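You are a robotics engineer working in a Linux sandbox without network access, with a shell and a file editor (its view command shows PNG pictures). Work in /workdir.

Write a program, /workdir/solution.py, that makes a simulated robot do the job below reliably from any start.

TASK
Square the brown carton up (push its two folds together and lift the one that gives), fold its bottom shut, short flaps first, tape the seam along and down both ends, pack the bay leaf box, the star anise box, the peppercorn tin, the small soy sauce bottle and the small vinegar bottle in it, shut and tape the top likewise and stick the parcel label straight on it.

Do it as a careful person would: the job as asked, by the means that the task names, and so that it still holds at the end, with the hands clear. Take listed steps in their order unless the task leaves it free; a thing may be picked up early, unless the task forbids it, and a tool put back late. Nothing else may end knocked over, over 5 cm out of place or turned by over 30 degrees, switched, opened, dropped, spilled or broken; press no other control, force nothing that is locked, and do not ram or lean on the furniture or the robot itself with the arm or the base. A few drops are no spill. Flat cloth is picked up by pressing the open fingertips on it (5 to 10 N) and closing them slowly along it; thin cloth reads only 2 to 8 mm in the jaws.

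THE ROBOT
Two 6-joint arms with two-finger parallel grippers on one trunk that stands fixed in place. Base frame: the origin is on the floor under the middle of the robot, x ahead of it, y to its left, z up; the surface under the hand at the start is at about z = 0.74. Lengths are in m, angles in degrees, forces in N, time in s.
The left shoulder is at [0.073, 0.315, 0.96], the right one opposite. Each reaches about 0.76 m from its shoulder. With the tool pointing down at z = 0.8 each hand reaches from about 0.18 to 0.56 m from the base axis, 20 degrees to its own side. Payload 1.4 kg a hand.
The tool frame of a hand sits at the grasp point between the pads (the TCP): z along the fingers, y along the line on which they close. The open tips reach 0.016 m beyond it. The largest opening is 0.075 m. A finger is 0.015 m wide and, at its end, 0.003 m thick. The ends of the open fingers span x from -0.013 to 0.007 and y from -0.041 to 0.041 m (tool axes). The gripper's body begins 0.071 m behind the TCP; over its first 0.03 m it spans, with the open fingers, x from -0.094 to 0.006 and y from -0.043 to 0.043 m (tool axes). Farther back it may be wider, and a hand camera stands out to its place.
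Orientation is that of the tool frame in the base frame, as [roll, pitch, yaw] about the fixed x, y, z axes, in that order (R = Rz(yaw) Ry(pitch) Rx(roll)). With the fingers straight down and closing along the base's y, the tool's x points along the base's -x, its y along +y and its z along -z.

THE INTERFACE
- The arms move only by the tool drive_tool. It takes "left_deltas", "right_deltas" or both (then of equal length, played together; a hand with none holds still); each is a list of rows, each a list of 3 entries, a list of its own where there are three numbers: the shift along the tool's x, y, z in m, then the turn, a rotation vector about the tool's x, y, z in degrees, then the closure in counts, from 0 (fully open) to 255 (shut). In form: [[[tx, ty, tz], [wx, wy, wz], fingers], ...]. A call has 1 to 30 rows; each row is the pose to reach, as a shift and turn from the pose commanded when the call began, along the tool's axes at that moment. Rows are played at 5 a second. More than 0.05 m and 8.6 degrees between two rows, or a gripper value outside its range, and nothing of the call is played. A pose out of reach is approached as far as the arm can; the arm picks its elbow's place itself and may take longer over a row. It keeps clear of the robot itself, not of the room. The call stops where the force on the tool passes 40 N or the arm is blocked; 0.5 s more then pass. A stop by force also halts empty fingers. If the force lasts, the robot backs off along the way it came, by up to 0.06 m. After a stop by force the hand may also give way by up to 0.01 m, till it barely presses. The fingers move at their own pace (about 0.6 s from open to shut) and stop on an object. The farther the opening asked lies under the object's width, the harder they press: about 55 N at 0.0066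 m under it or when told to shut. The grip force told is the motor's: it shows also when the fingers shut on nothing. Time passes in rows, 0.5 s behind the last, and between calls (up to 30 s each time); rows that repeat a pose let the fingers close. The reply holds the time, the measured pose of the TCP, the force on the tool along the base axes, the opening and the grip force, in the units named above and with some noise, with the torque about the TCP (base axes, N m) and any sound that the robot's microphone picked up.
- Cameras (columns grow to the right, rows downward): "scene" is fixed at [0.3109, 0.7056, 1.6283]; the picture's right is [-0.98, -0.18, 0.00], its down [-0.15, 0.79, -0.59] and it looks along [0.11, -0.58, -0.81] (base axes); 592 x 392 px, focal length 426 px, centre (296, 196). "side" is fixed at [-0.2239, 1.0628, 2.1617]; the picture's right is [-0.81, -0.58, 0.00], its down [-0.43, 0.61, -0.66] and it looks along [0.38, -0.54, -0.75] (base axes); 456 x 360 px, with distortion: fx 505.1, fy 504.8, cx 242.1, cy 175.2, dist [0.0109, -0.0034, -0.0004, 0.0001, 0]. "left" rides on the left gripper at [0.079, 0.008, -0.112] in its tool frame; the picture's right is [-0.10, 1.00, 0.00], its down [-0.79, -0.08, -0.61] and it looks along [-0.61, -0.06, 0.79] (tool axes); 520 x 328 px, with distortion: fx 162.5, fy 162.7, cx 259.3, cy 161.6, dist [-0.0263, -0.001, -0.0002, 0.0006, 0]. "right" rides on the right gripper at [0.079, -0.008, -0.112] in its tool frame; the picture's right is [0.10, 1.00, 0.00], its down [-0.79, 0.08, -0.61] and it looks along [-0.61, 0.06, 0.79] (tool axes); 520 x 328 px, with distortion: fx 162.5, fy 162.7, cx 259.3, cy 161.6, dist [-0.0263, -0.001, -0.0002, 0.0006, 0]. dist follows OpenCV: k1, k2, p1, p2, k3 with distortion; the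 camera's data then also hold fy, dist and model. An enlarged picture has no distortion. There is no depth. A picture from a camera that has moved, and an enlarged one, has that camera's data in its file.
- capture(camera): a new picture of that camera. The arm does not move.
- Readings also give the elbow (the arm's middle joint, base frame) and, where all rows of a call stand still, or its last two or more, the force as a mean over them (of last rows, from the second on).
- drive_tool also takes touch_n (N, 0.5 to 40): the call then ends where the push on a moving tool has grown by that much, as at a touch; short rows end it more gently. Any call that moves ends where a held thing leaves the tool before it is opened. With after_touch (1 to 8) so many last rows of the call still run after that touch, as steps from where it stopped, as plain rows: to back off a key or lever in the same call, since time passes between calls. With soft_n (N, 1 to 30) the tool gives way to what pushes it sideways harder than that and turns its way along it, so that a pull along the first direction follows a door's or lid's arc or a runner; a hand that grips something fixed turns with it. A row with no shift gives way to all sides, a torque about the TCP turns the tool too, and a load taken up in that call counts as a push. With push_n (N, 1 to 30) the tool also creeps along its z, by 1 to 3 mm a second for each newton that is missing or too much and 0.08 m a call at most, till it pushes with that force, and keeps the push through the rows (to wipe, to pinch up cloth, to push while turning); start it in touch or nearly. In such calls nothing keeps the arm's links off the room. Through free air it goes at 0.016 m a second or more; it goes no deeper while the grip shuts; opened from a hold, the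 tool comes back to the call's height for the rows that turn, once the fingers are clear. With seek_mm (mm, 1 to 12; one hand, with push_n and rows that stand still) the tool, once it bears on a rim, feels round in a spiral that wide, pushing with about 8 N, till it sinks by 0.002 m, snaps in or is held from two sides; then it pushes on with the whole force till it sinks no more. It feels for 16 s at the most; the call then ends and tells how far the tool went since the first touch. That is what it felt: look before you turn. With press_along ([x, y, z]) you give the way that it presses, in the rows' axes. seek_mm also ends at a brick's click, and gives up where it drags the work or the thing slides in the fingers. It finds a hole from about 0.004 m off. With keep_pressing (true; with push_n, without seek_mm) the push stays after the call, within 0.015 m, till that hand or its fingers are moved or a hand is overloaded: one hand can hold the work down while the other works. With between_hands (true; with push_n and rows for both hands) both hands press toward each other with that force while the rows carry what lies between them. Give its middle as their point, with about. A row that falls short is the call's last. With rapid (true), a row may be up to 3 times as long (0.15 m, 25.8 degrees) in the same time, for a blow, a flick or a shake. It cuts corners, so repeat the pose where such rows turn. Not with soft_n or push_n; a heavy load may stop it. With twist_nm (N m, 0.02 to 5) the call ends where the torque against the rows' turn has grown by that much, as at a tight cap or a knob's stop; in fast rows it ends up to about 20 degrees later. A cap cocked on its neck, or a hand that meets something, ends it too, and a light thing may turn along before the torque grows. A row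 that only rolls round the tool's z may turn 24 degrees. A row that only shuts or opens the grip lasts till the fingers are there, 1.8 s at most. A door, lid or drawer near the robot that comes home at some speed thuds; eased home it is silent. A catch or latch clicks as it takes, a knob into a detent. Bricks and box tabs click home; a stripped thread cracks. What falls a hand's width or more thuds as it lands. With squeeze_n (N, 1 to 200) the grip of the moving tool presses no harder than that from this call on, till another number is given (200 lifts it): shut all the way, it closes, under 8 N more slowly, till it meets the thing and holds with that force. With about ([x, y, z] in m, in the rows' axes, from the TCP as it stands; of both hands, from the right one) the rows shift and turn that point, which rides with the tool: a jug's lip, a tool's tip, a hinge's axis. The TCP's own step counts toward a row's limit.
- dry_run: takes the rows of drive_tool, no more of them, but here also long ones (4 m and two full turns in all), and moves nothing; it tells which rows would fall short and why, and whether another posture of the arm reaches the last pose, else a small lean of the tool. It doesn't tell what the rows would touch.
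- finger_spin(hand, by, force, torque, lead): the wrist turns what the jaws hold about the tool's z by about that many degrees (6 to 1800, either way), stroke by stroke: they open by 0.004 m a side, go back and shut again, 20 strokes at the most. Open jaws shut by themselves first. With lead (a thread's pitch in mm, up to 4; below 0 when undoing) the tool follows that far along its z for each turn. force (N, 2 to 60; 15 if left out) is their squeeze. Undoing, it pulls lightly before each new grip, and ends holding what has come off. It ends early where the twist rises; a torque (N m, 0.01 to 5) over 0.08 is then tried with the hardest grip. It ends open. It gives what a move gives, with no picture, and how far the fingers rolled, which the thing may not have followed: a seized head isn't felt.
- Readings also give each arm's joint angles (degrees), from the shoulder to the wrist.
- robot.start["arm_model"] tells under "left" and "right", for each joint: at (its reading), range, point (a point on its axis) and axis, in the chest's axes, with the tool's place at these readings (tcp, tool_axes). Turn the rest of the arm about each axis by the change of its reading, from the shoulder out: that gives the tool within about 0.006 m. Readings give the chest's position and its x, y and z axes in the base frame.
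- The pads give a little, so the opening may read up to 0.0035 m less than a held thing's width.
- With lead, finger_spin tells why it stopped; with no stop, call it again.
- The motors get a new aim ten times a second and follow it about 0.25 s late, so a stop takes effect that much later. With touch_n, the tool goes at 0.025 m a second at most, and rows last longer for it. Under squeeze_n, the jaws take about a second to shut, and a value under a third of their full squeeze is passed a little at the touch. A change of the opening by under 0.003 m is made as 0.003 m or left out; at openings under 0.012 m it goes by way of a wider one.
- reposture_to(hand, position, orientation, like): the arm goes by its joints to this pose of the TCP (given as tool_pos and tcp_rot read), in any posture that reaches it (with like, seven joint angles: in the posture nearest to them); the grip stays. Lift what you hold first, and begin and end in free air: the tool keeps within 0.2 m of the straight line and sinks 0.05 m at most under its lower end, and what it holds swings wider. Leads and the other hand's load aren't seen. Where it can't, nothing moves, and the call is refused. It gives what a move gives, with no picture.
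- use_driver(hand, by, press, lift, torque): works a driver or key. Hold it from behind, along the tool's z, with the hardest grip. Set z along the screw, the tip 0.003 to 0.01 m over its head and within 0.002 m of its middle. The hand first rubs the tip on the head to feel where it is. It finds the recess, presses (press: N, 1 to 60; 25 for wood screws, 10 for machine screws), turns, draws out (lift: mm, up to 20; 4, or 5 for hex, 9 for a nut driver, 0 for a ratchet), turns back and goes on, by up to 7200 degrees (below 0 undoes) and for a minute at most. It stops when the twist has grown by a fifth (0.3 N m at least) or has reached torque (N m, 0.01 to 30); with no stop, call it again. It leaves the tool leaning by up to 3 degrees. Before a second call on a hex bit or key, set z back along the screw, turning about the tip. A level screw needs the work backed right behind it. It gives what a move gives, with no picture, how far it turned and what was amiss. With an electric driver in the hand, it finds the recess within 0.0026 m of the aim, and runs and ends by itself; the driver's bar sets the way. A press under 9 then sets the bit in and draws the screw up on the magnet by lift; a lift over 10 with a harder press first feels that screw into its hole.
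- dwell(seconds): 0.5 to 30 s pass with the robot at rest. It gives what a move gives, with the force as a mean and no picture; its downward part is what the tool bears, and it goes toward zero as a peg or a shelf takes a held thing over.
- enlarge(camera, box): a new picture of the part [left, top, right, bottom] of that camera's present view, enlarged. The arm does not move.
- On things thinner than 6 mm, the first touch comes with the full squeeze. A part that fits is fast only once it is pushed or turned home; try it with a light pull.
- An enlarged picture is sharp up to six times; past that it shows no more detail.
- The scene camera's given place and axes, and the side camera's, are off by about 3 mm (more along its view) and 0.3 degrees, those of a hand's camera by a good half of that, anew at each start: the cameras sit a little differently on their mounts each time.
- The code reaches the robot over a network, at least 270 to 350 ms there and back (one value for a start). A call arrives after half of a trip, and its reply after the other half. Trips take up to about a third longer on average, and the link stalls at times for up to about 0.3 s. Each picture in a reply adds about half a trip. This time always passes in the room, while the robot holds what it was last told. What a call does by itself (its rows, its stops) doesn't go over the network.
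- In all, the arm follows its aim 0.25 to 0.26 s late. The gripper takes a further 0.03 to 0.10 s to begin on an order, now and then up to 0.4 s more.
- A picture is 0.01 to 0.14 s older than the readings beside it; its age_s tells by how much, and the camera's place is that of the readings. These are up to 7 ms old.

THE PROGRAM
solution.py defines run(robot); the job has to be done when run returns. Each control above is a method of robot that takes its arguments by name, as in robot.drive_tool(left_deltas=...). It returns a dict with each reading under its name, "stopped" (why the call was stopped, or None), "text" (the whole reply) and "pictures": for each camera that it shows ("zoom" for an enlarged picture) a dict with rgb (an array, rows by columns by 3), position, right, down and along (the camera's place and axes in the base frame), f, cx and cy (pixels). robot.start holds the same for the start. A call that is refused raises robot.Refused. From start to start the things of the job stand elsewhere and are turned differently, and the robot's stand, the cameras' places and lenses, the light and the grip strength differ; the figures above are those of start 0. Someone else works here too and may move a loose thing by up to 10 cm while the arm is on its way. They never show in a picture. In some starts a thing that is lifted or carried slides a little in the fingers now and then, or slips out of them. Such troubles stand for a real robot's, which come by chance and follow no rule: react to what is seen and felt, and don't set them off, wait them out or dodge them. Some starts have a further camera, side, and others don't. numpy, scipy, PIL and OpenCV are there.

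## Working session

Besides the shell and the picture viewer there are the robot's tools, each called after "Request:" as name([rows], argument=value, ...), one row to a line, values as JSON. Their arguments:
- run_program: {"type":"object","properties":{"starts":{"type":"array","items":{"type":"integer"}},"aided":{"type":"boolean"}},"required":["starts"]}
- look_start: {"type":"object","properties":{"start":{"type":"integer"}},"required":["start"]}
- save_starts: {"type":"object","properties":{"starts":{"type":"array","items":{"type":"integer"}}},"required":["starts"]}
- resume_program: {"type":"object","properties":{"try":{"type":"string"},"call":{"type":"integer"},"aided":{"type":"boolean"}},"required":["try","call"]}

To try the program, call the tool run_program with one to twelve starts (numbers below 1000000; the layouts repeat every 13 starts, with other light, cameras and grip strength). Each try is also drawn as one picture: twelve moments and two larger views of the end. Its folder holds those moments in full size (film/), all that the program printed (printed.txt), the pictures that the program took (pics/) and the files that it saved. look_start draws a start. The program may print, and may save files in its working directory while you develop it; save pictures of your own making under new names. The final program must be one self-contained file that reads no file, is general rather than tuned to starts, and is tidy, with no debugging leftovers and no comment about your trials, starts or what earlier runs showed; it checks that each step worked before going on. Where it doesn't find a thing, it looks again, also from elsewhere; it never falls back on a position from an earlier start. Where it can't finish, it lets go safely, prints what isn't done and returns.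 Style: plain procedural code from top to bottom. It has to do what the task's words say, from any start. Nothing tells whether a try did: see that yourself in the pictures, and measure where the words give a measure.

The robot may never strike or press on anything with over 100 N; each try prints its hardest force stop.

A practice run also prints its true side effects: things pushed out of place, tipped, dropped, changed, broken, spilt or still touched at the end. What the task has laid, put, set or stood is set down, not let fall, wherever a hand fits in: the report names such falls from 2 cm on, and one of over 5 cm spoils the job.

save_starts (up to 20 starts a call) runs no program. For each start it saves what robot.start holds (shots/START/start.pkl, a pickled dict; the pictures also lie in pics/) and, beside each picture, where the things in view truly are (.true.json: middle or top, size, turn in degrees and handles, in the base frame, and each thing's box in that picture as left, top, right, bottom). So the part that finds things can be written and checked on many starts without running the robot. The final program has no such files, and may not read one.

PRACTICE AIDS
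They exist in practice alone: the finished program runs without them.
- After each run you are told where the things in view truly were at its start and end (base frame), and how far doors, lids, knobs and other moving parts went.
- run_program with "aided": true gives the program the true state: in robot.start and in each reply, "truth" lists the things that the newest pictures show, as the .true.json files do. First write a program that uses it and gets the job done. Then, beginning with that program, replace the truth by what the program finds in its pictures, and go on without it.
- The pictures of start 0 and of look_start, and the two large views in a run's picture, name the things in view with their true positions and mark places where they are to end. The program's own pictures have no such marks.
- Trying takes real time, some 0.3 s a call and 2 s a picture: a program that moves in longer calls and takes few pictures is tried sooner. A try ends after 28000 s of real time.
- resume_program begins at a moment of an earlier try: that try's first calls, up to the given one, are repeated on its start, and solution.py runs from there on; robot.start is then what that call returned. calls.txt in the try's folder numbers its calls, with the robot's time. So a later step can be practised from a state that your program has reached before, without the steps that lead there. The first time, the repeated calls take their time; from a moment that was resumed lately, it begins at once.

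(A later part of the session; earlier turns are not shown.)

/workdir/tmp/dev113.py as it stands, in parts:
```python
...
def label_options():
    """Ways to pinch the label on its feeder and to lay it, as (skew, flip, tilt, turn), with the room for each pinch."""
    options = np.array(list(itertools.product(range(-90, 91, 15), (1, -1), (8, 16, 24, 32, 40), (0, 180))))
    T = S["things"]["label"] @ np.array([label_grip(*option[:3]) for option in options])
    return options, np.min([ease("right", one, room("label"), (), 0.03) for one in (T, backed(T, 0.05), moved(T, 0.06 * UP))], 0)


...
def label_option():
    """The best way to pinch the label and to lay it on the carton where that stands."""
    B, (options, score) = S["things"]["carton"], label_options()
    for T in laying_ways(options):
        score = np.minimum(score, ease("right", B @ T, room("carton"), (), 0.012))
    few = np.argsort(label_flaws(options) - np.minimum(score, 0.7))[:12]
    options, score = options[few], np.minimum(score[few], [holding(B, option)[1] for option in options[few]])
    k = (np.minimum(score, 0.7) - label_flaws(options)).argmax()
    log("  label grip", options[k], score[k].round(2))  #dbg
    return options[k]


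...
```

```bash
cd /workdir && cat tmp/t21.py | head -60; cat tmp/mont.py; for s in 1016 1017 1019 1020; do echo $s; ls runs/116_start$s/pics | grep png | sort -n | tail -48 | sed 's/.png//' | tr '\n' ' '; echo; done
```

```text
"""t21.py out batch start... : per run, the zoom pictures right after the bottom's taping and at the end"""
import sys,glob,cv2,numpy as np
rows=[]
def load(f,tag):
    im=cv2.imread(f); h,w=im.shape[:2]; c=int(h*0.6)
    im=im[int(h*.06):int(h*.94),max(0,w//2-c):w//2+c]
    im=cv2.resize(im,(330,250),interpolation=cv2.INTER_AREA).astype(np.float32)/255
    im=((im/np.percentile(im,99)).clip(0,1)**0.65*255).astype(np.uint8)
    hsv=cv2.cvtColor(im,cv2.COLOR_BGR2HSV); hsv[...,1]=np.clip(hsv[...,1]*1.3,0,255); im=cv2.cvtColor(hsv,cv2.COLOR_HSV2BGR)
    cv2.putText(im,tag,(4,16),0,0.5,(0,255,255),2); return im
for s in sys.argv[3:]:
    d=f'/workdir/runs/{sys.argv[2]}_start{s}/pics/'
    fs=sorted(glob.glob(d+'*.png'),key=lambda f:int(f.split('/')[-1].split('_')[0]))
    ns=[int(f.split('/')[-1].split('_')[0]) for f in fs]
    gaps=[i for i in range(1,len(ns)) if 68<=ns[i]-ns[i-1]<=115]
    def zooms(g):
        return [f for f in fs[g:g+11] if 'zoom' in f]
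    z=zooms(gaps[0]); allz=[f for f in fs if 'zoom' in f]
    pick=[z[2],z[3],z[5],zooms(gaps[-1])[5] if len(zooms(gaps[-1]))>5 else z[0],allz[-2],allz[-1]]
    rows.append(np.hstack([load(f,s+' '+f.split('/')[-1][:-9]) for f in pick]))
cv2.imwrite(f'/workdir/tmp/{sys.argv[1]}.jpg',np.vstack(rows),[1,90])
#!/usr/bin/env python3
"""mont.py rundir n n n ... [-w width] -> tmp/mont.jpg"""
import sys,glob,cv2,numpy as np
a=sys.argv[1:]; W=520
if '-w' in a: i=a.index('-w'); W=int(a[i+1]); a=a[:i]+a[i+2:]
ims=[]
for x in a:
    if not x.isdigit() or '_' in x: run=glob.glob(f'/workdir/runs/{x}*')[0]; continue
    for f in glob.glob(f'{run}/pics/{int(x):03d}_*.png'):
        im=cv2.resize(cv2.imread(f),(W,W*2//3),interpolation=cv2.INTER_AREA); cv2.putText(im,run[-2:]+' '+f.split('/')[-1][:-4],(4,16),cv2.FONT_HERSHEY_SIMPLEX,0.55,(0,255,255),2); ims.append(im)
n=3 if len(ims)>4 else 2
ims+=[np.zeros_like(ims[0])]*(-len(ims)%n)
cv2.imwrite('/workdir/tmp/mont.jpg',np.vstack([np.hstack(ims[i:i+n]) for i in range(0,len(ims),n)]),[1,88])
1016
813_zoom 814_left 817_zoom 818_zoom 819_left 820_right 824_zoom 825_zoom 826_left 827_right 852_zoom 853_zoom 854_left 855_right 857_zoom 858_zoom 859_right 873_zoom 874_zoom 875_left 876_right 878_zoom 879_zoom 880_right 888_zoom 889_zoom 890_zoom 891_zoom 892_left 893_right 904_zoom 905_zoom 906_left 907_right 962_zoom 963_zoom 964_left 965_right 966_zoom 967_zoom 968_left 969_right 971_zoom 972_zoom 973_right 987_zoom 988_zoom 989_right 
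1017
887_zoom 888_zoom 889_left 890_right 912_zoom 913_zoom 914_left 915_right 918_zoom 919_zoom 920_right 930_zoom 931_zoom 932_right 933_zoom 934_zoom 935_left 936_right 945_zoom 946_zoom 947_left 948_right 953_zoom 954_zoom 955_left 956_right 957_zoom 958_zoom 959_left 960_right 965_zoom 966_zoom 967_left 968_right 1023_zoom 1024_zoom 1025_left 1026_right 1027_zoom 1028_zoom 1029_left 1030_right 1032_zoom 1033_zoom 1034_right 1046_zoom 1047_zoom 1048_right 
1019
891_zoom 892_zoom 893_left 894_right 950_zoom 951_zoom 952_left 953_right 954_zoom 955_zoom 956_left 957_right 963_zoom 964_zoom 965_left 966_right 1013_zoom 1014_zoom 1015_left 1016_right 1017_zoom 1018_zoom 1019_left 1020_right 1026_zoom 1027_zoom 1028_left 1029_right 1076_zoom 1077_zoom 1078_left 1079_right 1080_zoom 1081_zoom 1082_left 1083_right 1089_zoom 1090_zoom 1091_left 1092_right 1139_zoom 1140_zoom 1141_left 1142_right 1143_zoom 1144_zoom 1145_left 1146_right 
1020
817_left 820_zoom 821_zoom 822_left 823_right 827_zoom 828_zoom 829_left 830_right 854_zoom 855_zoom 856_left 857_right 859_zoom 860_zoom 862_right 869_zoom 870_zoom 871_zoom 872_zoom 873_left 874_right 883_zoom 884_zoom 885_left 886_right 891_zoom 892_zoom 893_left 894_right 895_zoom 896_zoom 897_left 898_right 954_zoom 955_zoom 956_left 957_right 958_zoom 959_zoom 960_left 961_right 963_zoom 964_zoom 965_right 979_zoom 980_zoom 981_right 
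```

```bash
cd /workdir && for s in 1011 1012 1013 1014 1015 1018; do ls runs/116_start$s/pics | grep png | sort -n | tail -36 | head -22 | sed 's/.png//' | tr '\n' ' '; echo; done; ls runs/116_start1019/pics | grep png | sort -n | tail -84 | head -40| sed 's/.png//' | tr '\n' ' '; python3 tmp/mont.py 116_start1016 888 890 891 893 904 905 906 966 967 -w 600
```

```text
785_right 789_zoom 790_zoom 791_left 792_right 818_zoom 819_zoom 820_left 821_right 823_zoom 824_zoom 825_right 832_zoom 833_zoom 834_zoom 835_zoom 836_left 837_right 846_zoom 847_zoom 848_left 849_right 
800_zoom 801_zoom 802_left 803_right 826_zoom 827_zoom 828_left 829_right 831_zoom 832_zoom 833_right 841_zoom 842_zoom 843_right 844_zoom 845_zoom 846_left 847_right 857_zoom 858_zoom 859_left 860_right 
793_right 798_zoom 799_zoom 800_left 801_right 822_zoom 823_zoom 824_left 825_right 827_zoom 828_zoom 829_right 835_zoom 836_zoom 837_zoom 838_zoom 839_left 840_right 850_zoom 851_zoom 852_left 853_right 
869_right 873_zoom 874_zoom 875_left 876_right 899_zoom 900_zoom 901_left 902_right 904_zoom 905_zoom 906_right 914_zoom 915_zoom 916_zoom 917_zoom 918_left 919_right 929_zoom 930_zoom 931_left 932_right 
874_zoom 875_right 883_zoom 884_zoom 885_zoom 886_zoom 887_left 888_right 897_zoom 898_zoom 899_left 900_right 956_zoom 957_zoom 958_left 959_right 960_zoom 961_zoom 962_left 963_right 965_zoom 966_zoom 
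1036_zoom 1037_zoom 1038_left 1039_right 1061_zoom 1062_zoom 1063_left 1064_right 1066_zoom 1067_zoom 1068_right 1078_zoom 1079_zoom 1080_right 1081_zoom 1082_zoom 1083_left 1084_right 1094_zoom 1095_zoom 1096_left 1097_right 
707_zoom 708_zoom 709_left 710_right 725_zoom 726_zoom 727_right 733_right 735_zoom 736_zoom 737_left 749_right 815_zoom 816_zoom 817_left 820_zoom 821_zoom 822_left 823_right 828_zoom 829_zoom 830_left 831_right 857_zoom 858_zoom 859_left 860_right 862_zoom 863_zoom 864_right 876_zoom 877_zoom 878_zoom 879_zoom 880_left 881_right 891_zoom 892_zoom 893_left 894_right 
```

View /workdir/tmp/mont.jpg

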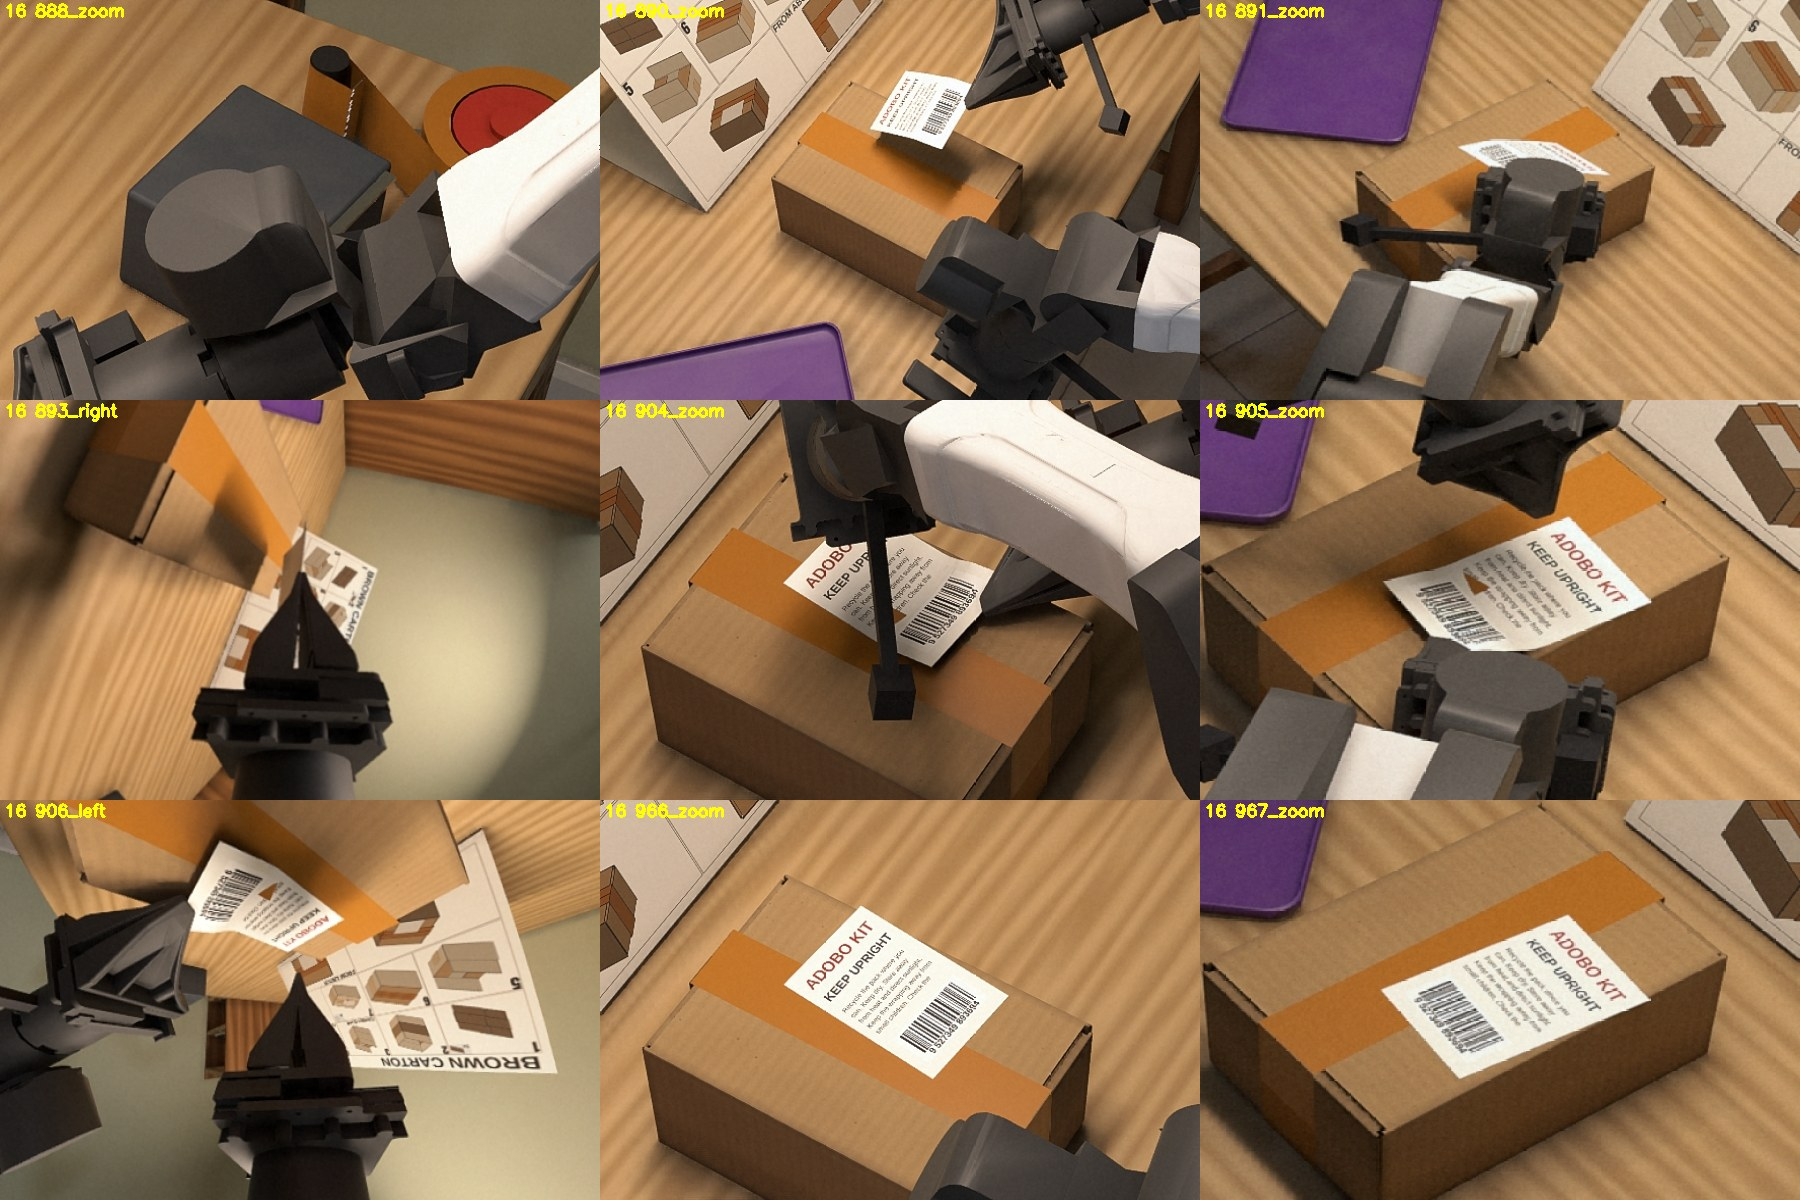

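```bash
cd /workdir && python3 tmp/mont.py 116_start1019 863 864 878 879 891 892 893 954 955 -w 600 && cp tmp/mont.jpg tmp/mA.jpg && python3 tmp/mont.py 116_start1017 945 946 957 958 1027 116_start1020 883 884 895 896 -w 600
```

```text
(no output)
```

View /workdir/tmp/mA.jpg

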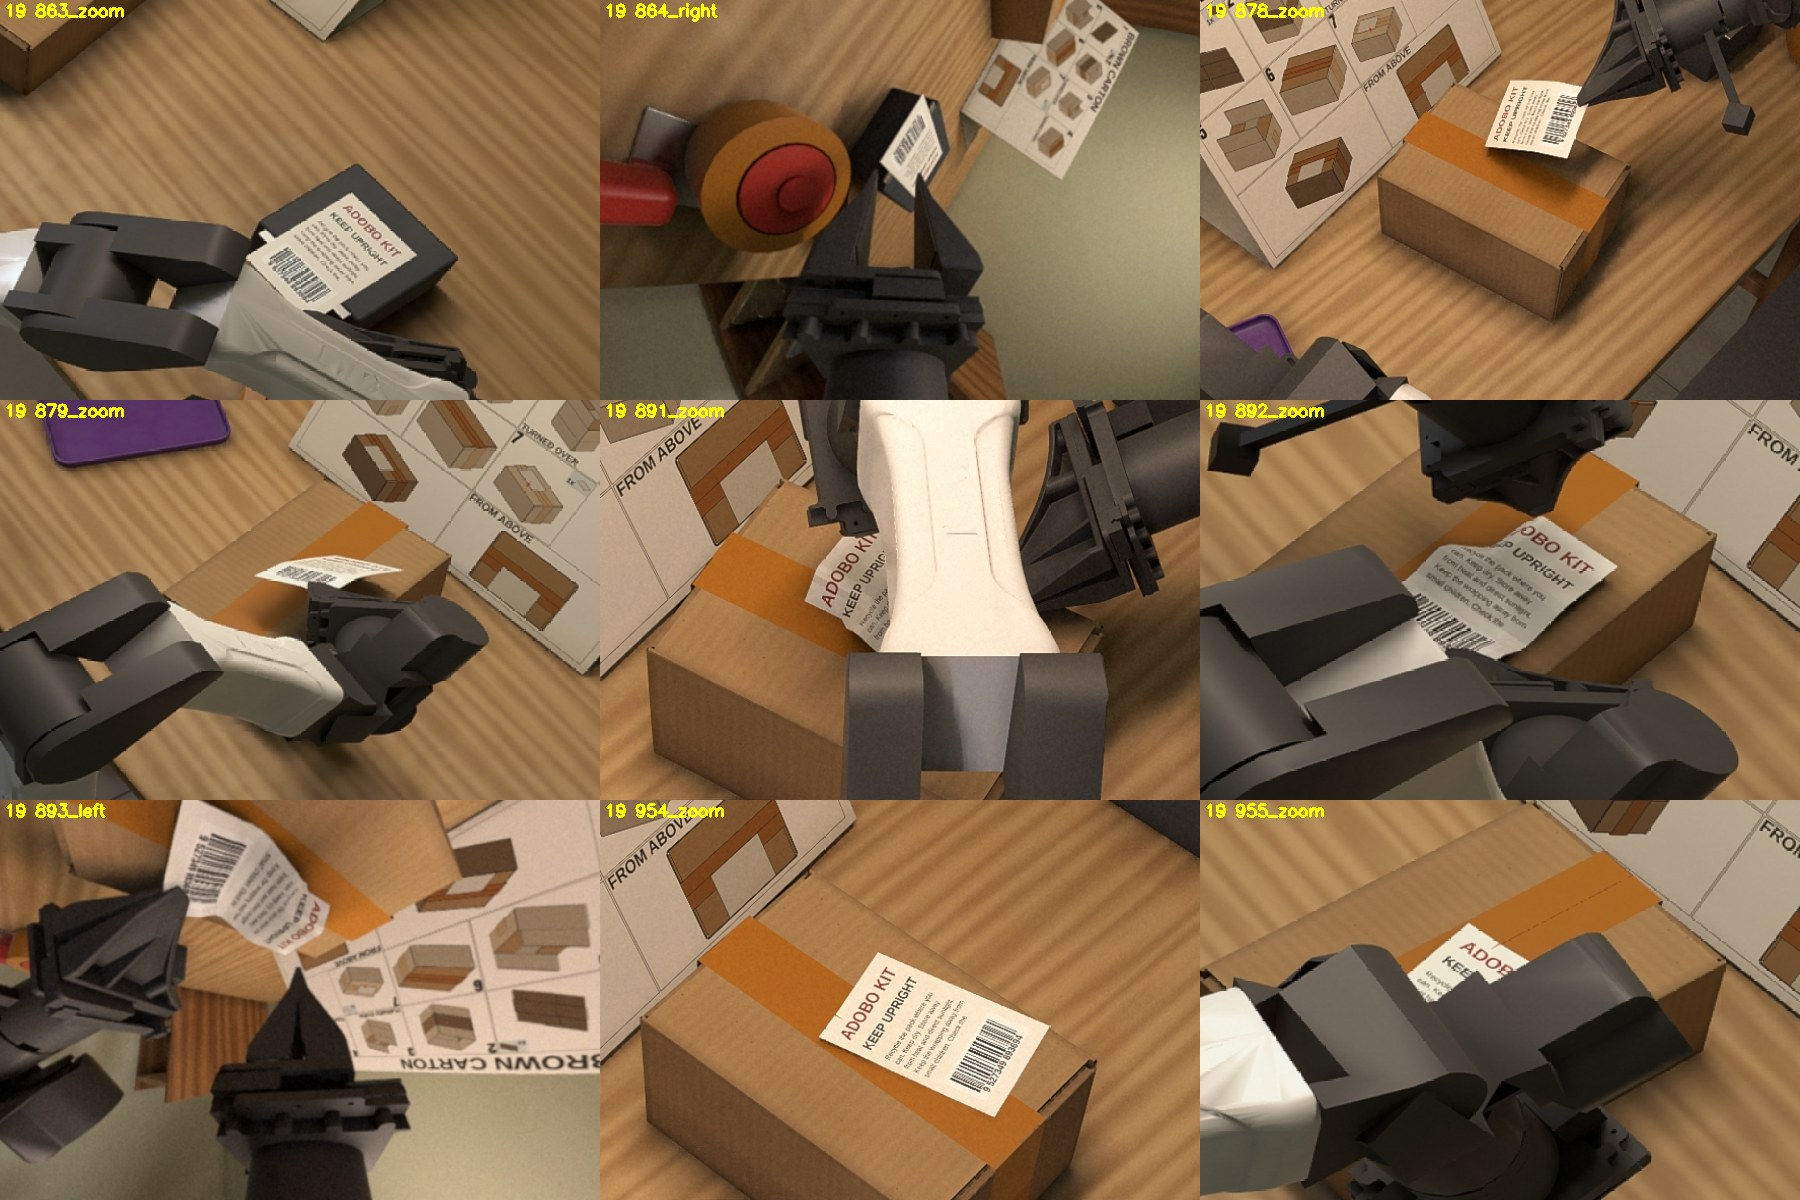

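View /workdir/tmp/mont.jpg

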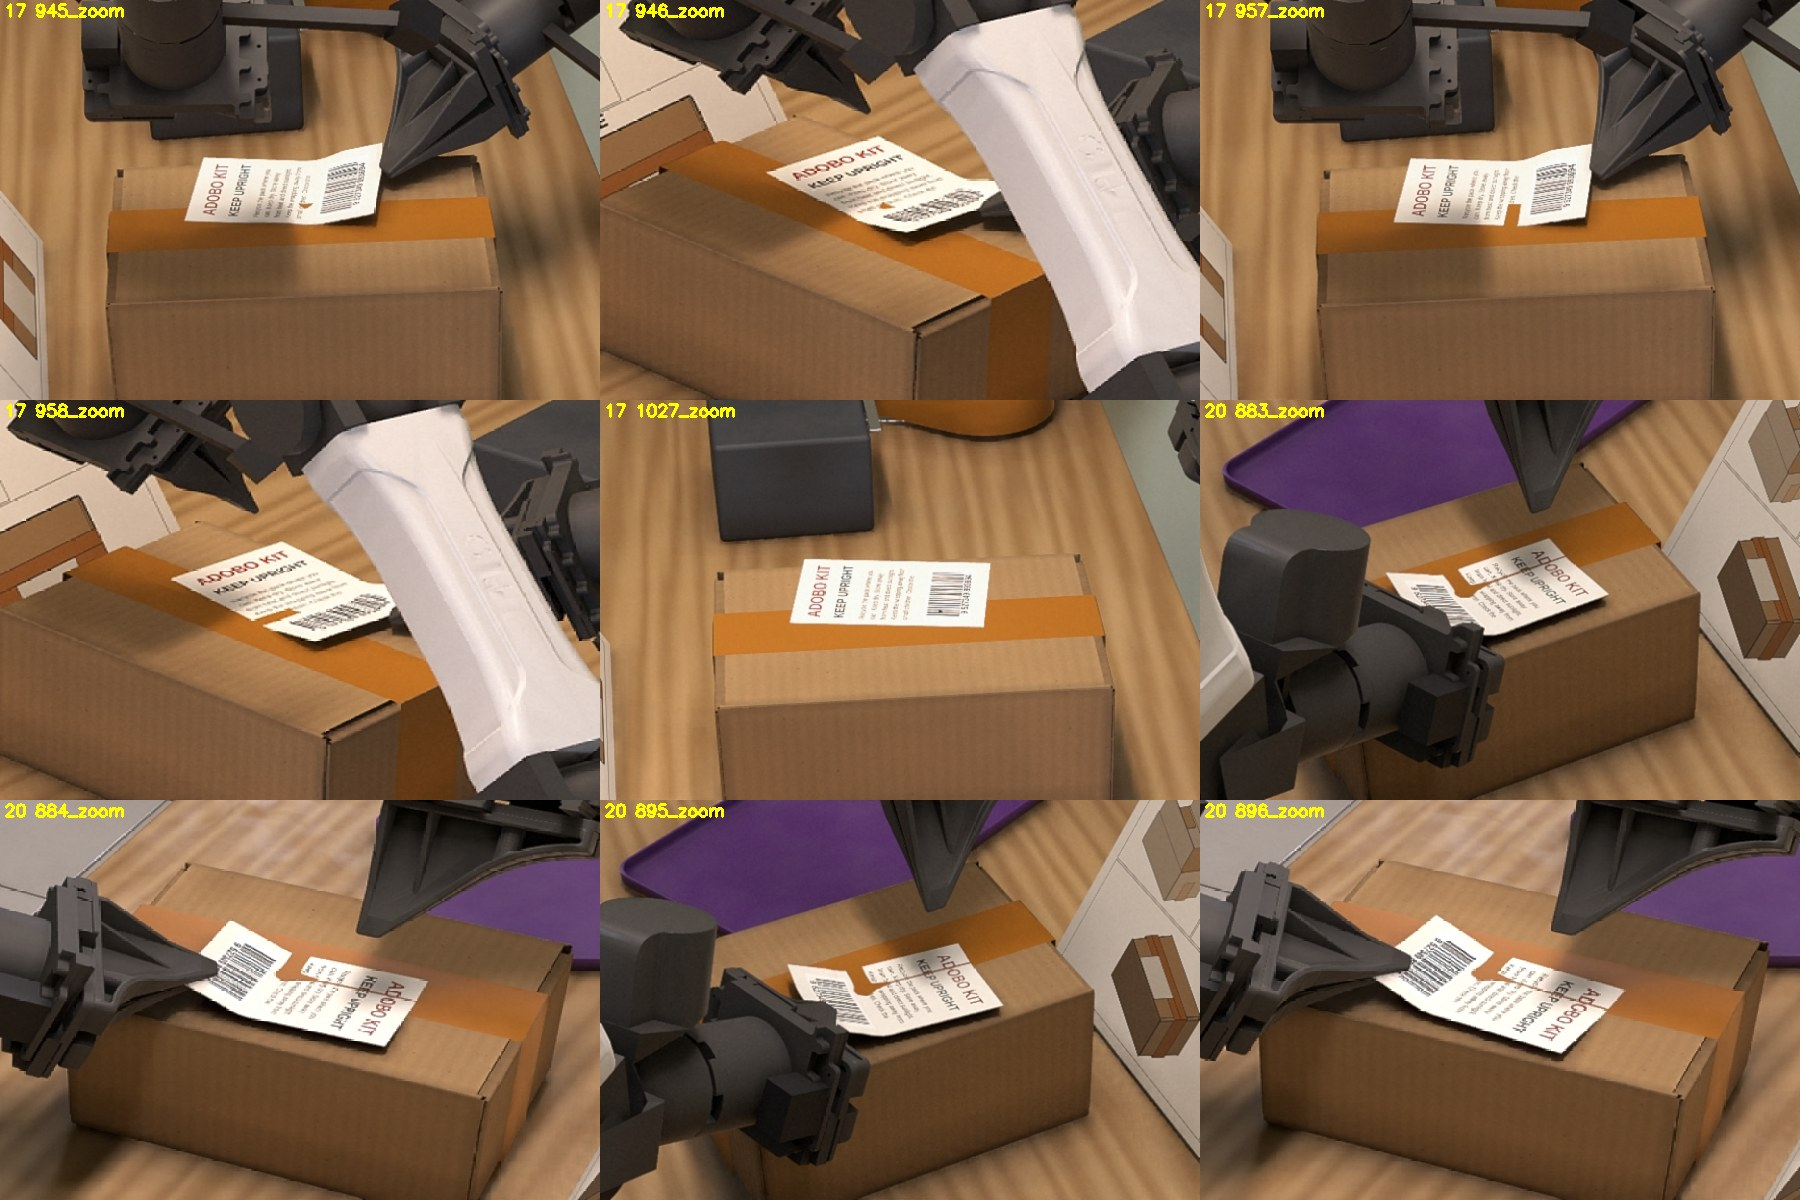

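```bash
cd /workdir && for f in runs/10[3-9]_*/log.txt runs/11[1-3]_*/log.txt; do if grep -q "label grip" $f; then echo -n "$(echo $f | cut -d/ -f2 | sed 's/_start/ /') "; grep "label grip\|label on" $f | awk '/label grip/{g=$0; n=0; o=""; next} {n++; if(n>1) o=o" |"$0} END{print g o}' | sed 's/label grip//; s/label on//g'; fi; done | cut -c1-200; grep -n "HALF_LABEL_PROBES\|LABEL_PROBES" new/*.py | head -5; cat runs/116_start1019/pics/864_right.json
```

```text
103 57  [-60 -1 24 180] 0.69 | [6 11] -27.2 0.49 miss [-4 -4] -27 | [6 -12] 26.4 0.92 miss [-15 -2] 0 | [2 11] -35.7 0.46 miss [-6 -12] -42 | [0 -8] 38.7 0.93 miss [-15 -2] 1 |CHECK 11 lay the  it t=1
103 58  [30 1 32 180] 0.72 | [-5 -2] 7.7 0.91 miss [-5 0] 1 | [1 0] -0.3 0.95 miss [-3 0] 0 |CHECK 11 lay the  it t=1731.5 cpu=148 06:36 446MB | [51 32] 16.5 0.23 miss [189 282] -79 | [30 -42] -68.0 0
103 60  [75 1 40 180] 0.66 | [7 21] -0.6 0.66 miss [14 -15] -1 | [-4 -19] 0.2 0.94 miss [-4 -2] 1 | [-7 -7] 3.2 0.94 miss [-4 -1] 0 | [-1 1] -0.3 0.93 miss [-3 -1] -0 |CHECK 11 lay the  it t=1716.4 cp
103 62  [0 1 32 180] 0.66 | [-9 7] -3.0 0.85 miss [0 3] -0 | [-1 -1] -0.3 0.85 miss [-1 4] -0 |CHECK 11 lay the  it t=1628.2 cpu=121 06:33 281MB | [-8 -2] -2.5 0.91 miss [-2 4] 0 |CHECK 12 press the  
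103 63  [15 1 32 180] 0.7 | [-6 16] 3.4 0.64 miss [8 3] 3 | [1 -2] 2.6 0.64 miss [8 3] 7 |CHECK 11 lay the  it t=1603.4 cpu=127 06:33 281MB | [-3 -5] -3.0 0.93 miss [0 6] 0 |CHECK 12 press the  t=1693
103 64  [-30 -1 24 180] 0.7 | [2 13] -8.6 0.76 miss [9 5] -7 | [11 -3] -7.3 0.72 miss [6 2] -13 | [-5 -1] 11.1 0.84 miss [8 8] 2 | [-6 6] 7.6 0.77 miss [13 0] 4 |CHECK 11 lay the  it t=1714.4 cpu=136 
104 65  [45 1 32 180] 0.8 | [33 21] 6.9 0.67 miss [6 -30] 3 |CHECK 11 lay the  it t=1672.4 cpu=138 08:24 281MB | [0 1] 5.1 0.94 miss [-7 4] 0 |CHECK 12 press the  t=1764.9 cpu=140 08:26 281MB
104 66  [45 1 32 180] 0.71 | [33 22] 2.2 0.7 miss [3 -37] -1 |CHECK 11 lay the  it t=1665.9 cpu=136 08:23 281MB | [6 -2] 1.3 0.81 miss [-9 -4] -0 |CHECK 12 press the  t=1758.0 cpu=138 08:25 281MB
104 67  [-30 -1 24 180] 0.7 | [13 7] 1.0 0.76 miss [-5 -8] 2 |CHECK 11 lay the  it t=1650.9 cpu=136 08:23 280MB | [3 6] -2.0 0.94 miss [-7 -2] 1 |CHECK 12 press the  t=1747.7 cpu=139 08:25 280MB
104 68  [30 1 32 180] 0.79 | [4 13] -1.3 0.85 miss [4 -1] 3 | [5 7] -1.5 0.9 miss [3 -1] -0 |CHECK 11 lay the  it t=1713.9 cpu=158 08:24 299MB | [-1 7] -3.9 0.9 miss [5 2] 1 |CHECK 12 press the  t=180
104 70  [45 1 32 180] 0.66 | [1 -1] 12.3 0.64 miss [-6 -3] 5 |CHECK 11 lay the  it t=1625.3 cpu=144 08:21 298MB | [-1 -3] 6.3 0.93 miss [-7 0] 0 |CHECK 12 press the  t=1718.7 cpu=147 08:23 298MB
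104 71  [30 1 32 180] 0.68 | [-3 6] 25.9 0.47 miss [0 -5] 20 |CHECK 11 lay the  it t=1776.9 cpu=153 08:26 299MB | [-4 -1] 5.0 0.94 miss [-6 -1] 0 |CHECK 12 press the  t=1872.0 cpu=156 08:28 299MB
104 72  [15 1 32 180] 0.68 | [-5 5] 4.3 0.8 miss [2 2] 2 | [-5 6] 3.1 0.85 miss [-1 0] 4 |CHECK 11 lay the  it t=1753.9 cpu=154 08:26 295MB | [-3 6] 0.5 0.94 miss [1 2] 1 |CHECK 12 press the  t=1851.6
104 74  [45 1 32 180] 0.81 | [5 11] 11.7 0.7 miss [0 -3] 9 |CHECK 11 lay the  it t=1686.8 cpu=148 08:23 305MB | [3 8] 4.2 0.92 miss [-1 0] 1 |CHECK 12 press the  t=1781.7 cpu=151 08:25 305MB
107 75  [15 1 32 180] 0.69 | [-3 5] 4.6 0.78 miss [0 -3] 4 |CHECK 11 lay the  it t=1648.5 cpu=158 10:10 309MB | [-9 6] -0.2 0.93 miss [-1 -1] -0 |CHECK 12 press the  t=1743.9 cpu=161 10:12 309MB
107 76  [15 1 32 180] 0.77 | [6 17] 36.5 0.57 miss [4 -4] 38 |CHECK 11 lay the  it t=1849.9 cpu=178 10:13 309MB | [-3 6] -1.1 0.93 miss [-6 3] 1 |CHECK 12 press the  t=1950.5 cpu=181 10:15 309MB
107 77  [0 -1 32 180] 0.69 | [2 4] 4.3 0.76 miss [2 -4] 5 |CHECK 11 lay the  it t=1764.6 cpu=157 10:11 293MB | [-6 0] 2.2 0.88 miss [1 6] 2 |CHECK 12 press the  t=1851.8 cpu=159 10:13 293MB
107 82  [45 1 32 180] 0.72 | [-1 -1] -2.7 0.82 miss [-6 -3] 1 |CHECK 11 lay the  it t=1738.1 cpu=141 10:10 282MB | [-3 6] -2.3 0.89 miss [-2 -2] 0 |CHECK 12 press the  t=1830.5 cpu=144 10:12 282MB
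107 86  [75 1 40 180] 0.66 | [1 3] -1.1 0.87 miss [-3 -7] 1 |CHECK 11 lay the  it t=1788.3 cpu=162 10:12 301MB | [-3 0] -3.2 0.93 miss [-1 -3] -0 |CHECK 12 press the  t=1876.5 cpu=165 10:14 301MB
107 88  [30 1 32 180] 0.67 | [-6 3] 0.8 0.82 miss [-3 0] -1 |CHECK 11 lay the  it t=1850.1 cpu=169 10:14 310MB | [-2 4] 1.3 0.95 miss [-3 -4] 1 |CHECK 12 press the  t=1937.9 cpu=172 10:16 310MB
107 89  [15 1 32 180] 0.72 | [1 6] -0.1 0.72 miss [-1 -2] -1 |CHECK 11 lay the  it t=1863.6 cpu=152 10:14 293MB | [-7 6] 1.3 0.92 miss [-1 2] 1 |CHECK 12 press the  t=1960.0 cpu=154 10:16 293MB
107 90  [0 -1 32 180] 0.68 | [1 1] 0.0 0.77 miss [1 0] -0 |CHECK 11 lay the  it t=1730.6 cpu=164 10:10 301MB | [-4 0] 1.0 0.87 miss [4 4] -0 |CHECK 12 press the  t=1819.6 cpu=166 10:12 301MB
107 99  [-60 -1 24 0] 0.72 | [8 -6] 1.4 0.84 miss [-3 3] 1 |CHECK 11 lay the  it t=1743.7 cpu=163 10:10 283MB | [4 -4] 0.1 0.95 miss [-4 5] -0 |CHECK 12 press the  t=1824.9 cpu=165 10:11 283MB
108 100  [0 -1 32 180] 0.68 | [2 1] 2.5 0.78 miss [-4 -3] 3 |CHECK 11 lay the  it t=1679.3 cpu=144 11:19 284MB | [-3 -2] 0.8 0.89 miss [-3 2] 0 |CHECK 12 press the  t=1765.8 cpu=146 11:21 284MB
108 101  [30 1 32 180] 0.71 | [1 5] 4.5 0.7 miss [-4 -3] 5 |CHECK 11 lay the  it t=1736.2 cpu=162 11:21 306MB | [0 4] -1.5 0.92 miss [-2 -1] 1 |CHECK 12 press the  t=1835.2 cpu=165 11:24 306MB
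108 112  [-45 1 32 0] 0.62
108 91  [45 1 32 180] 0.69 | [9 11] -3.0 0.75 miss [-3 -5] 2 |CHECK 11 lay the  it t=1991.5 cpu=163 11:27 285MB | [2 4] -5.6 0.93 miss [-7 3] 0 |CHECK 12 press the  t=2088.9 cpu=166 11:29 285MB
108 92  [-30 -1 24 180] 0.68 | [20 1] -6.2 0.84 miss [-6 -13] -4 | [-3 -5] -0.9 0.8 miss [-7 -9] -1 |CHECK 11 lay the  it t=1962.2 cpu=175 11:27 308MB | [-8 -6] 1.5 0.92 miss [-7 -3] 0 |CHECK 12 press
108 93  [45 1 32 180] 0.69 | [5 2] -4.1 0.87 miss [-5 -7] -0 |CHECK 11 lay the  it t=1683.4 cpu=143 11:19 282MB | [-2 2] -3.6 0.8 miss [-2 -1] 1 |CHECK 12 press the  t=1773.8 cpu=145 11:21 282MB
108 94  [30 1 32 180] 0.75 | [-1 11] -2.8 0.68 miss [2 4] 2 |CHECK 11 lay the  it t=1712.4 cpu=142 11:20 284MB | [-1 12] -4.0 0.81 miss [6 4] 1 |CHECK 12 press the  t=1799.8 cpu=144 11:22 284MB
108 96  [30 1 32 180] 0.11 | [1 -3] 0.2 0.71 miss [-15 -6] -0 |CHECK 11 lay the  it t=1864.1 cpu=152 11:25 283MB | [2 -3] -1.5 0.91 miss [-12 -5] -0 |CHECK 12 press the  t=1961.8 cpu=155 11:27 283MB
108 97  [30 1 32 180] 0.72 | [-5 3] 8.5 0.73 miss [-6 0] 6 |CHECK 11 lay the  it t=1726.5 cpu=156 11:20 301MB | [-7 3] 2.4 0.9 miss [-8 2] 1 |CHECK 12 press the  t=1820.4 cpu=159 11:22 301MB
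108 98  [30 1 24 180] 0.46 | [-3 1] 8.5 0.68 miss [2 -3] 7 |CHECK 11 lay the  it t=1666.7 cpu=166 11:19 302MB | [-3 -1] 1.4 0.95 miss [1 -1] 1 |CHECK 12 press the  t=1755.9 cpu=169 11:21 302MB
109 130  [45 1 32 180] 0.69 | [-3 14] 9.6 0.69 miss [1 -1] 8 |CHECK 11 lay the  it t=1767.7 cpu=205 12:33 308MB | [-4 5] 0.8 0.92 miss [-7 2] 0 |CHECK 12 press the  t=1862.6 cpu=208 12:35 308MB
109 131  [-30 -1 24 180] 0.67 | [7 4] -3.1 0.75 miss [-5 -4] -1 |CHECK 11 lay the  it t=1669.4 cpu=176 12:31 285MB | [5 4] -0.8 0.89 miss [-6 -6] 1 |CHECK 12 press the  t=1763.1 cpu=178 12:33 285MB
109 133  [30 1 32 180] 0.72 | [1 9] -5.0 0.86 miss [4 2] 1 | [1 4] -4.6 0.88 miss [3 2] -0 |CHECK 11 lay the  it t=1743.5 cpu=183 12:32 283MB | [-2 12] -5.4 0.85 miss [8 3] -0 |CHECK 12 press the  t=1
109 134  [30 1 32 180] 0.7 | [-4 0] 0.4 0.63 miss [-6 -2] 1 |CHECK 11 lay the  it t=1637.6 cpu=169 12:30 286MB | [-3 6] -0.6 0.92 miss [-2 -2] 2 |CHECK 12 press the  t=1726.6 cpu=172 12:32 286MB
109 135  [15 1 24 180] 0.24 | [5 -1] -1.3 0.8 miss [-14 -10] -0 |CHECK 11 lay the  it t=1652.0 cpu=168 12:31 290MB | [-1 -2] -2.1 0.93 miss [-13 -2] -0 |CHECK 12 press the  t=1748.3 cpu=170 12:32 290M
109 137  [30 1 32 180] 0.79 | [-2 -1] 1.6 0.82 miss [-3 3] -0 |CHECK 11 lay the  it t=1675.8 cpu=194 12:31 302MB | [-1 1] 1.4 0.94 miss [0 2] 1 |CHECK 12 press the  t=1764.0 cpu=197 12:33 302MB
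109 138  [75 1 40 180] 0.66 | [7 6] -2.1 0.89 miss [-5 -2] 1 |CHECK 11 lay the  it t=1713.5 cpu=180 12:32 283MB | [5 -3] -2.7 0.92 miss [-6 2] 1 |CHECK 12 press the  t=1804.8 cpu=182 12:33 283MB
109 139  [0 -1 32 180] 0.66 | [0 -1] 1.8 0.84 miss [-4 1] 1 |CHECK 11 lay the  it t=1755.6 cpu=201 12:32 307MB | [0 -2] 2.9 0.86 miss [-2 2] 1 |CHECK 12 press the  t=1844.4 cpu=205 12:33 307MB
109 141  [15 1 32 180] 0.74 | [1 2] 3.3 0.77 miss [-2 -6] 3 |CHECK 11 lay the  it t=1694.4 cpu=199 12:32 308MB | [-9 2] 2.1 0.94 miss [-2 1] 1 |CHECK 12 press the  t=1788.2 cpu=202 12:34 308MB
109 142  [30 1 32 180] 0.64 | [2 11] -2.4 0.77 miss [2 1] 1 |CHECK 11 lay the  it t=1705.4 cpu=173 12:32 283MB | [-6 12] -4.0 0.94 miss [3 5] 1 |CHECK 12 press the  t=1802.3 cpu=177 12:34 283MB
113 1001  [45 1 32 180] 0.75 | [5 9] 11.0 0.57 miss [-2 -5] 9 |CHECK 11 lay the  it t=1686.2 cpu=130 15:42 332MB | [3 2] 2.2 0.9 miss [-7 0] 1 |CHECK 12 press the  t=1782.2 cpu=132 15:44 332MB
113 1002  [-30 -1 24 180] 0.67 | [13 1] -2.4 0.74 miss [-5 -11] -1 |CHECK 11 lay the  it t=1729.2 cpu=149 15:44 343MB | [4 3] 0.6 0.94 miss [-6 -5] 2 |CHECK 12 press the  t=1817.1 cpu=151 15:46 343MB
113 1003  [15 1 32 180] 0.71 | [-4 8] 6.2 0.54 miss [-7 -3] 6 |CHECK 11 lay the  it t=1706.5 cpu=130 15:43 333MB | [-5 4] 1.1 0.93 miss [-11 -3] 2 |CHECK 12 press the  t=1805.7 cpu=132 15:45 333MB
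113 1004  [30 1 32 180] 0.77 | [-7 -2] 5.7 0.7 miss [1 -1] 4 |CHECK 11 lay the  it t=1720.7 cpu=139 15:44 357MB | [-10 -1] 0.3 0.92 miss [3 1] 1 |CHECK 12 press the  t=1809.9 cpu=142 15:46 357MB
113 1007  [30 1 32 180] 0.71 | [-2 -3] 10.0 0.75 miss [-6 -4] 6 |CHECK 11 lay the  it t=1774.4 cpu=142 15:47 341MB | [-4 -8] 2.9 0.92 miss [-7 -2] 0 |CHECK 12 press the  t=1870.9 cpu=144 15:48 341MB
113 1009  [75 1 40 180] 0.66 | [3 4] -0.7 0.88 miss [-3 -4] 1 |CHECK 11 lay the  it t=1769.0 cpu=126 15:45 333MB | [1 -2] -0.9 0.87 miss [-2 -1] 1 |CHECK 12 press the  t=1861.1 cpu=128 15:46 333MB
113 140  [30 1 32 180] 0.72 | [-4 1] 10.3 0.64 miss [-4 -2] 8 |CHECK 11 lay the  it t=1611.6 cpu=123 15:41 338MB | [-6 -2] 1.7 0.92 miss [-1 -1] 1 |CHECK 12 press the  t=1706.4 cpu=125 15:43 338MB
113 141  [15 1 32 180] 0.78 | [-6 1] 5.0 0.8 miss [-3 -4] 2 |CHECK 11 lay the  it t=1749.3 cpu=145 15:46 330MB | [-14 2] 3.2 0.93 miss [-1 2] 0 |CHECK 12 press the  t=1847.4 cpu=147 15:48 330MB
113 142  [30 1 32 180] 0.69 | [-5 7] 0.8 0.77 miss [2 5] -0 |CHECK 11 lay the  it t=1668.6 cpu=123 15:43 332MB | [-7 11] 1.1 0.94 miss [2 4] 1 |CHECK 12 press the  t=1768.0 cpu=125 15:45 332MB
113 96  [45 1 32 180] 0.68 | [0 -7] 0.8 0.84 miss [-13 -8] 1 |CHECK 11 lay the  it t=1786.1 cpu=129 15:44 338MB | [-4 -6] 0.0 0.91 miss [-10 -5] 1 |CHECK 12 press the  t=1877.5 cpu=132 15:46 338MB
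new/e_things.py:69:LABEL_PROBES = brick("bright", [-0.038, -0.057, -0.001], [0.038, 0.057, 0], "Z")
new/e_things.py:70:HALF_LABEL_PROBES = np.vstack([LABEL_PROBES, weighed(frame_of("dull", [-0.038, -0.057], [0.038, 0.057], 0.012), 2)])
new/e_things.py:71:HALF_LABEL_PROBES = HALF_LABEL_PROBES[HALF_LABEL_PROBES[:, 1] > 0]
new/g_room.py:79:        T, score = find(pictures, np.vstack([LABEL_PROBES, weighed(FEEDER_PROBES, 0.5)]), TABLE + 0.075, low, high, np.arange(-140, -39, 10), 1.3 * step)
new/n_label.py:91:    found, score = find(glance(T[:3, 3], 0.12), HALF_LABEL_PROBES, T[2, 3], T[:2, 3] - 0.04, T[:2, 3] + 0.04, yaw_of(T) + np.arange(-24, 25, 6), 0.008)
{"position": [0.2271, -0.5852, 0.9208], "right": [0.3363, 0.5836, 0.7391], "down": [0.2473, -0.812, 0.5287], "along": [0.9087, 0.005, -0.4175], "f": 162.5, "cx": 259.3, "cy": 161.6, "fy": 162.7, "dist": [-0.0263, -0.001, -0.0002, 0.0006, 0], "model": "radial", "age_s": 0.093}
```

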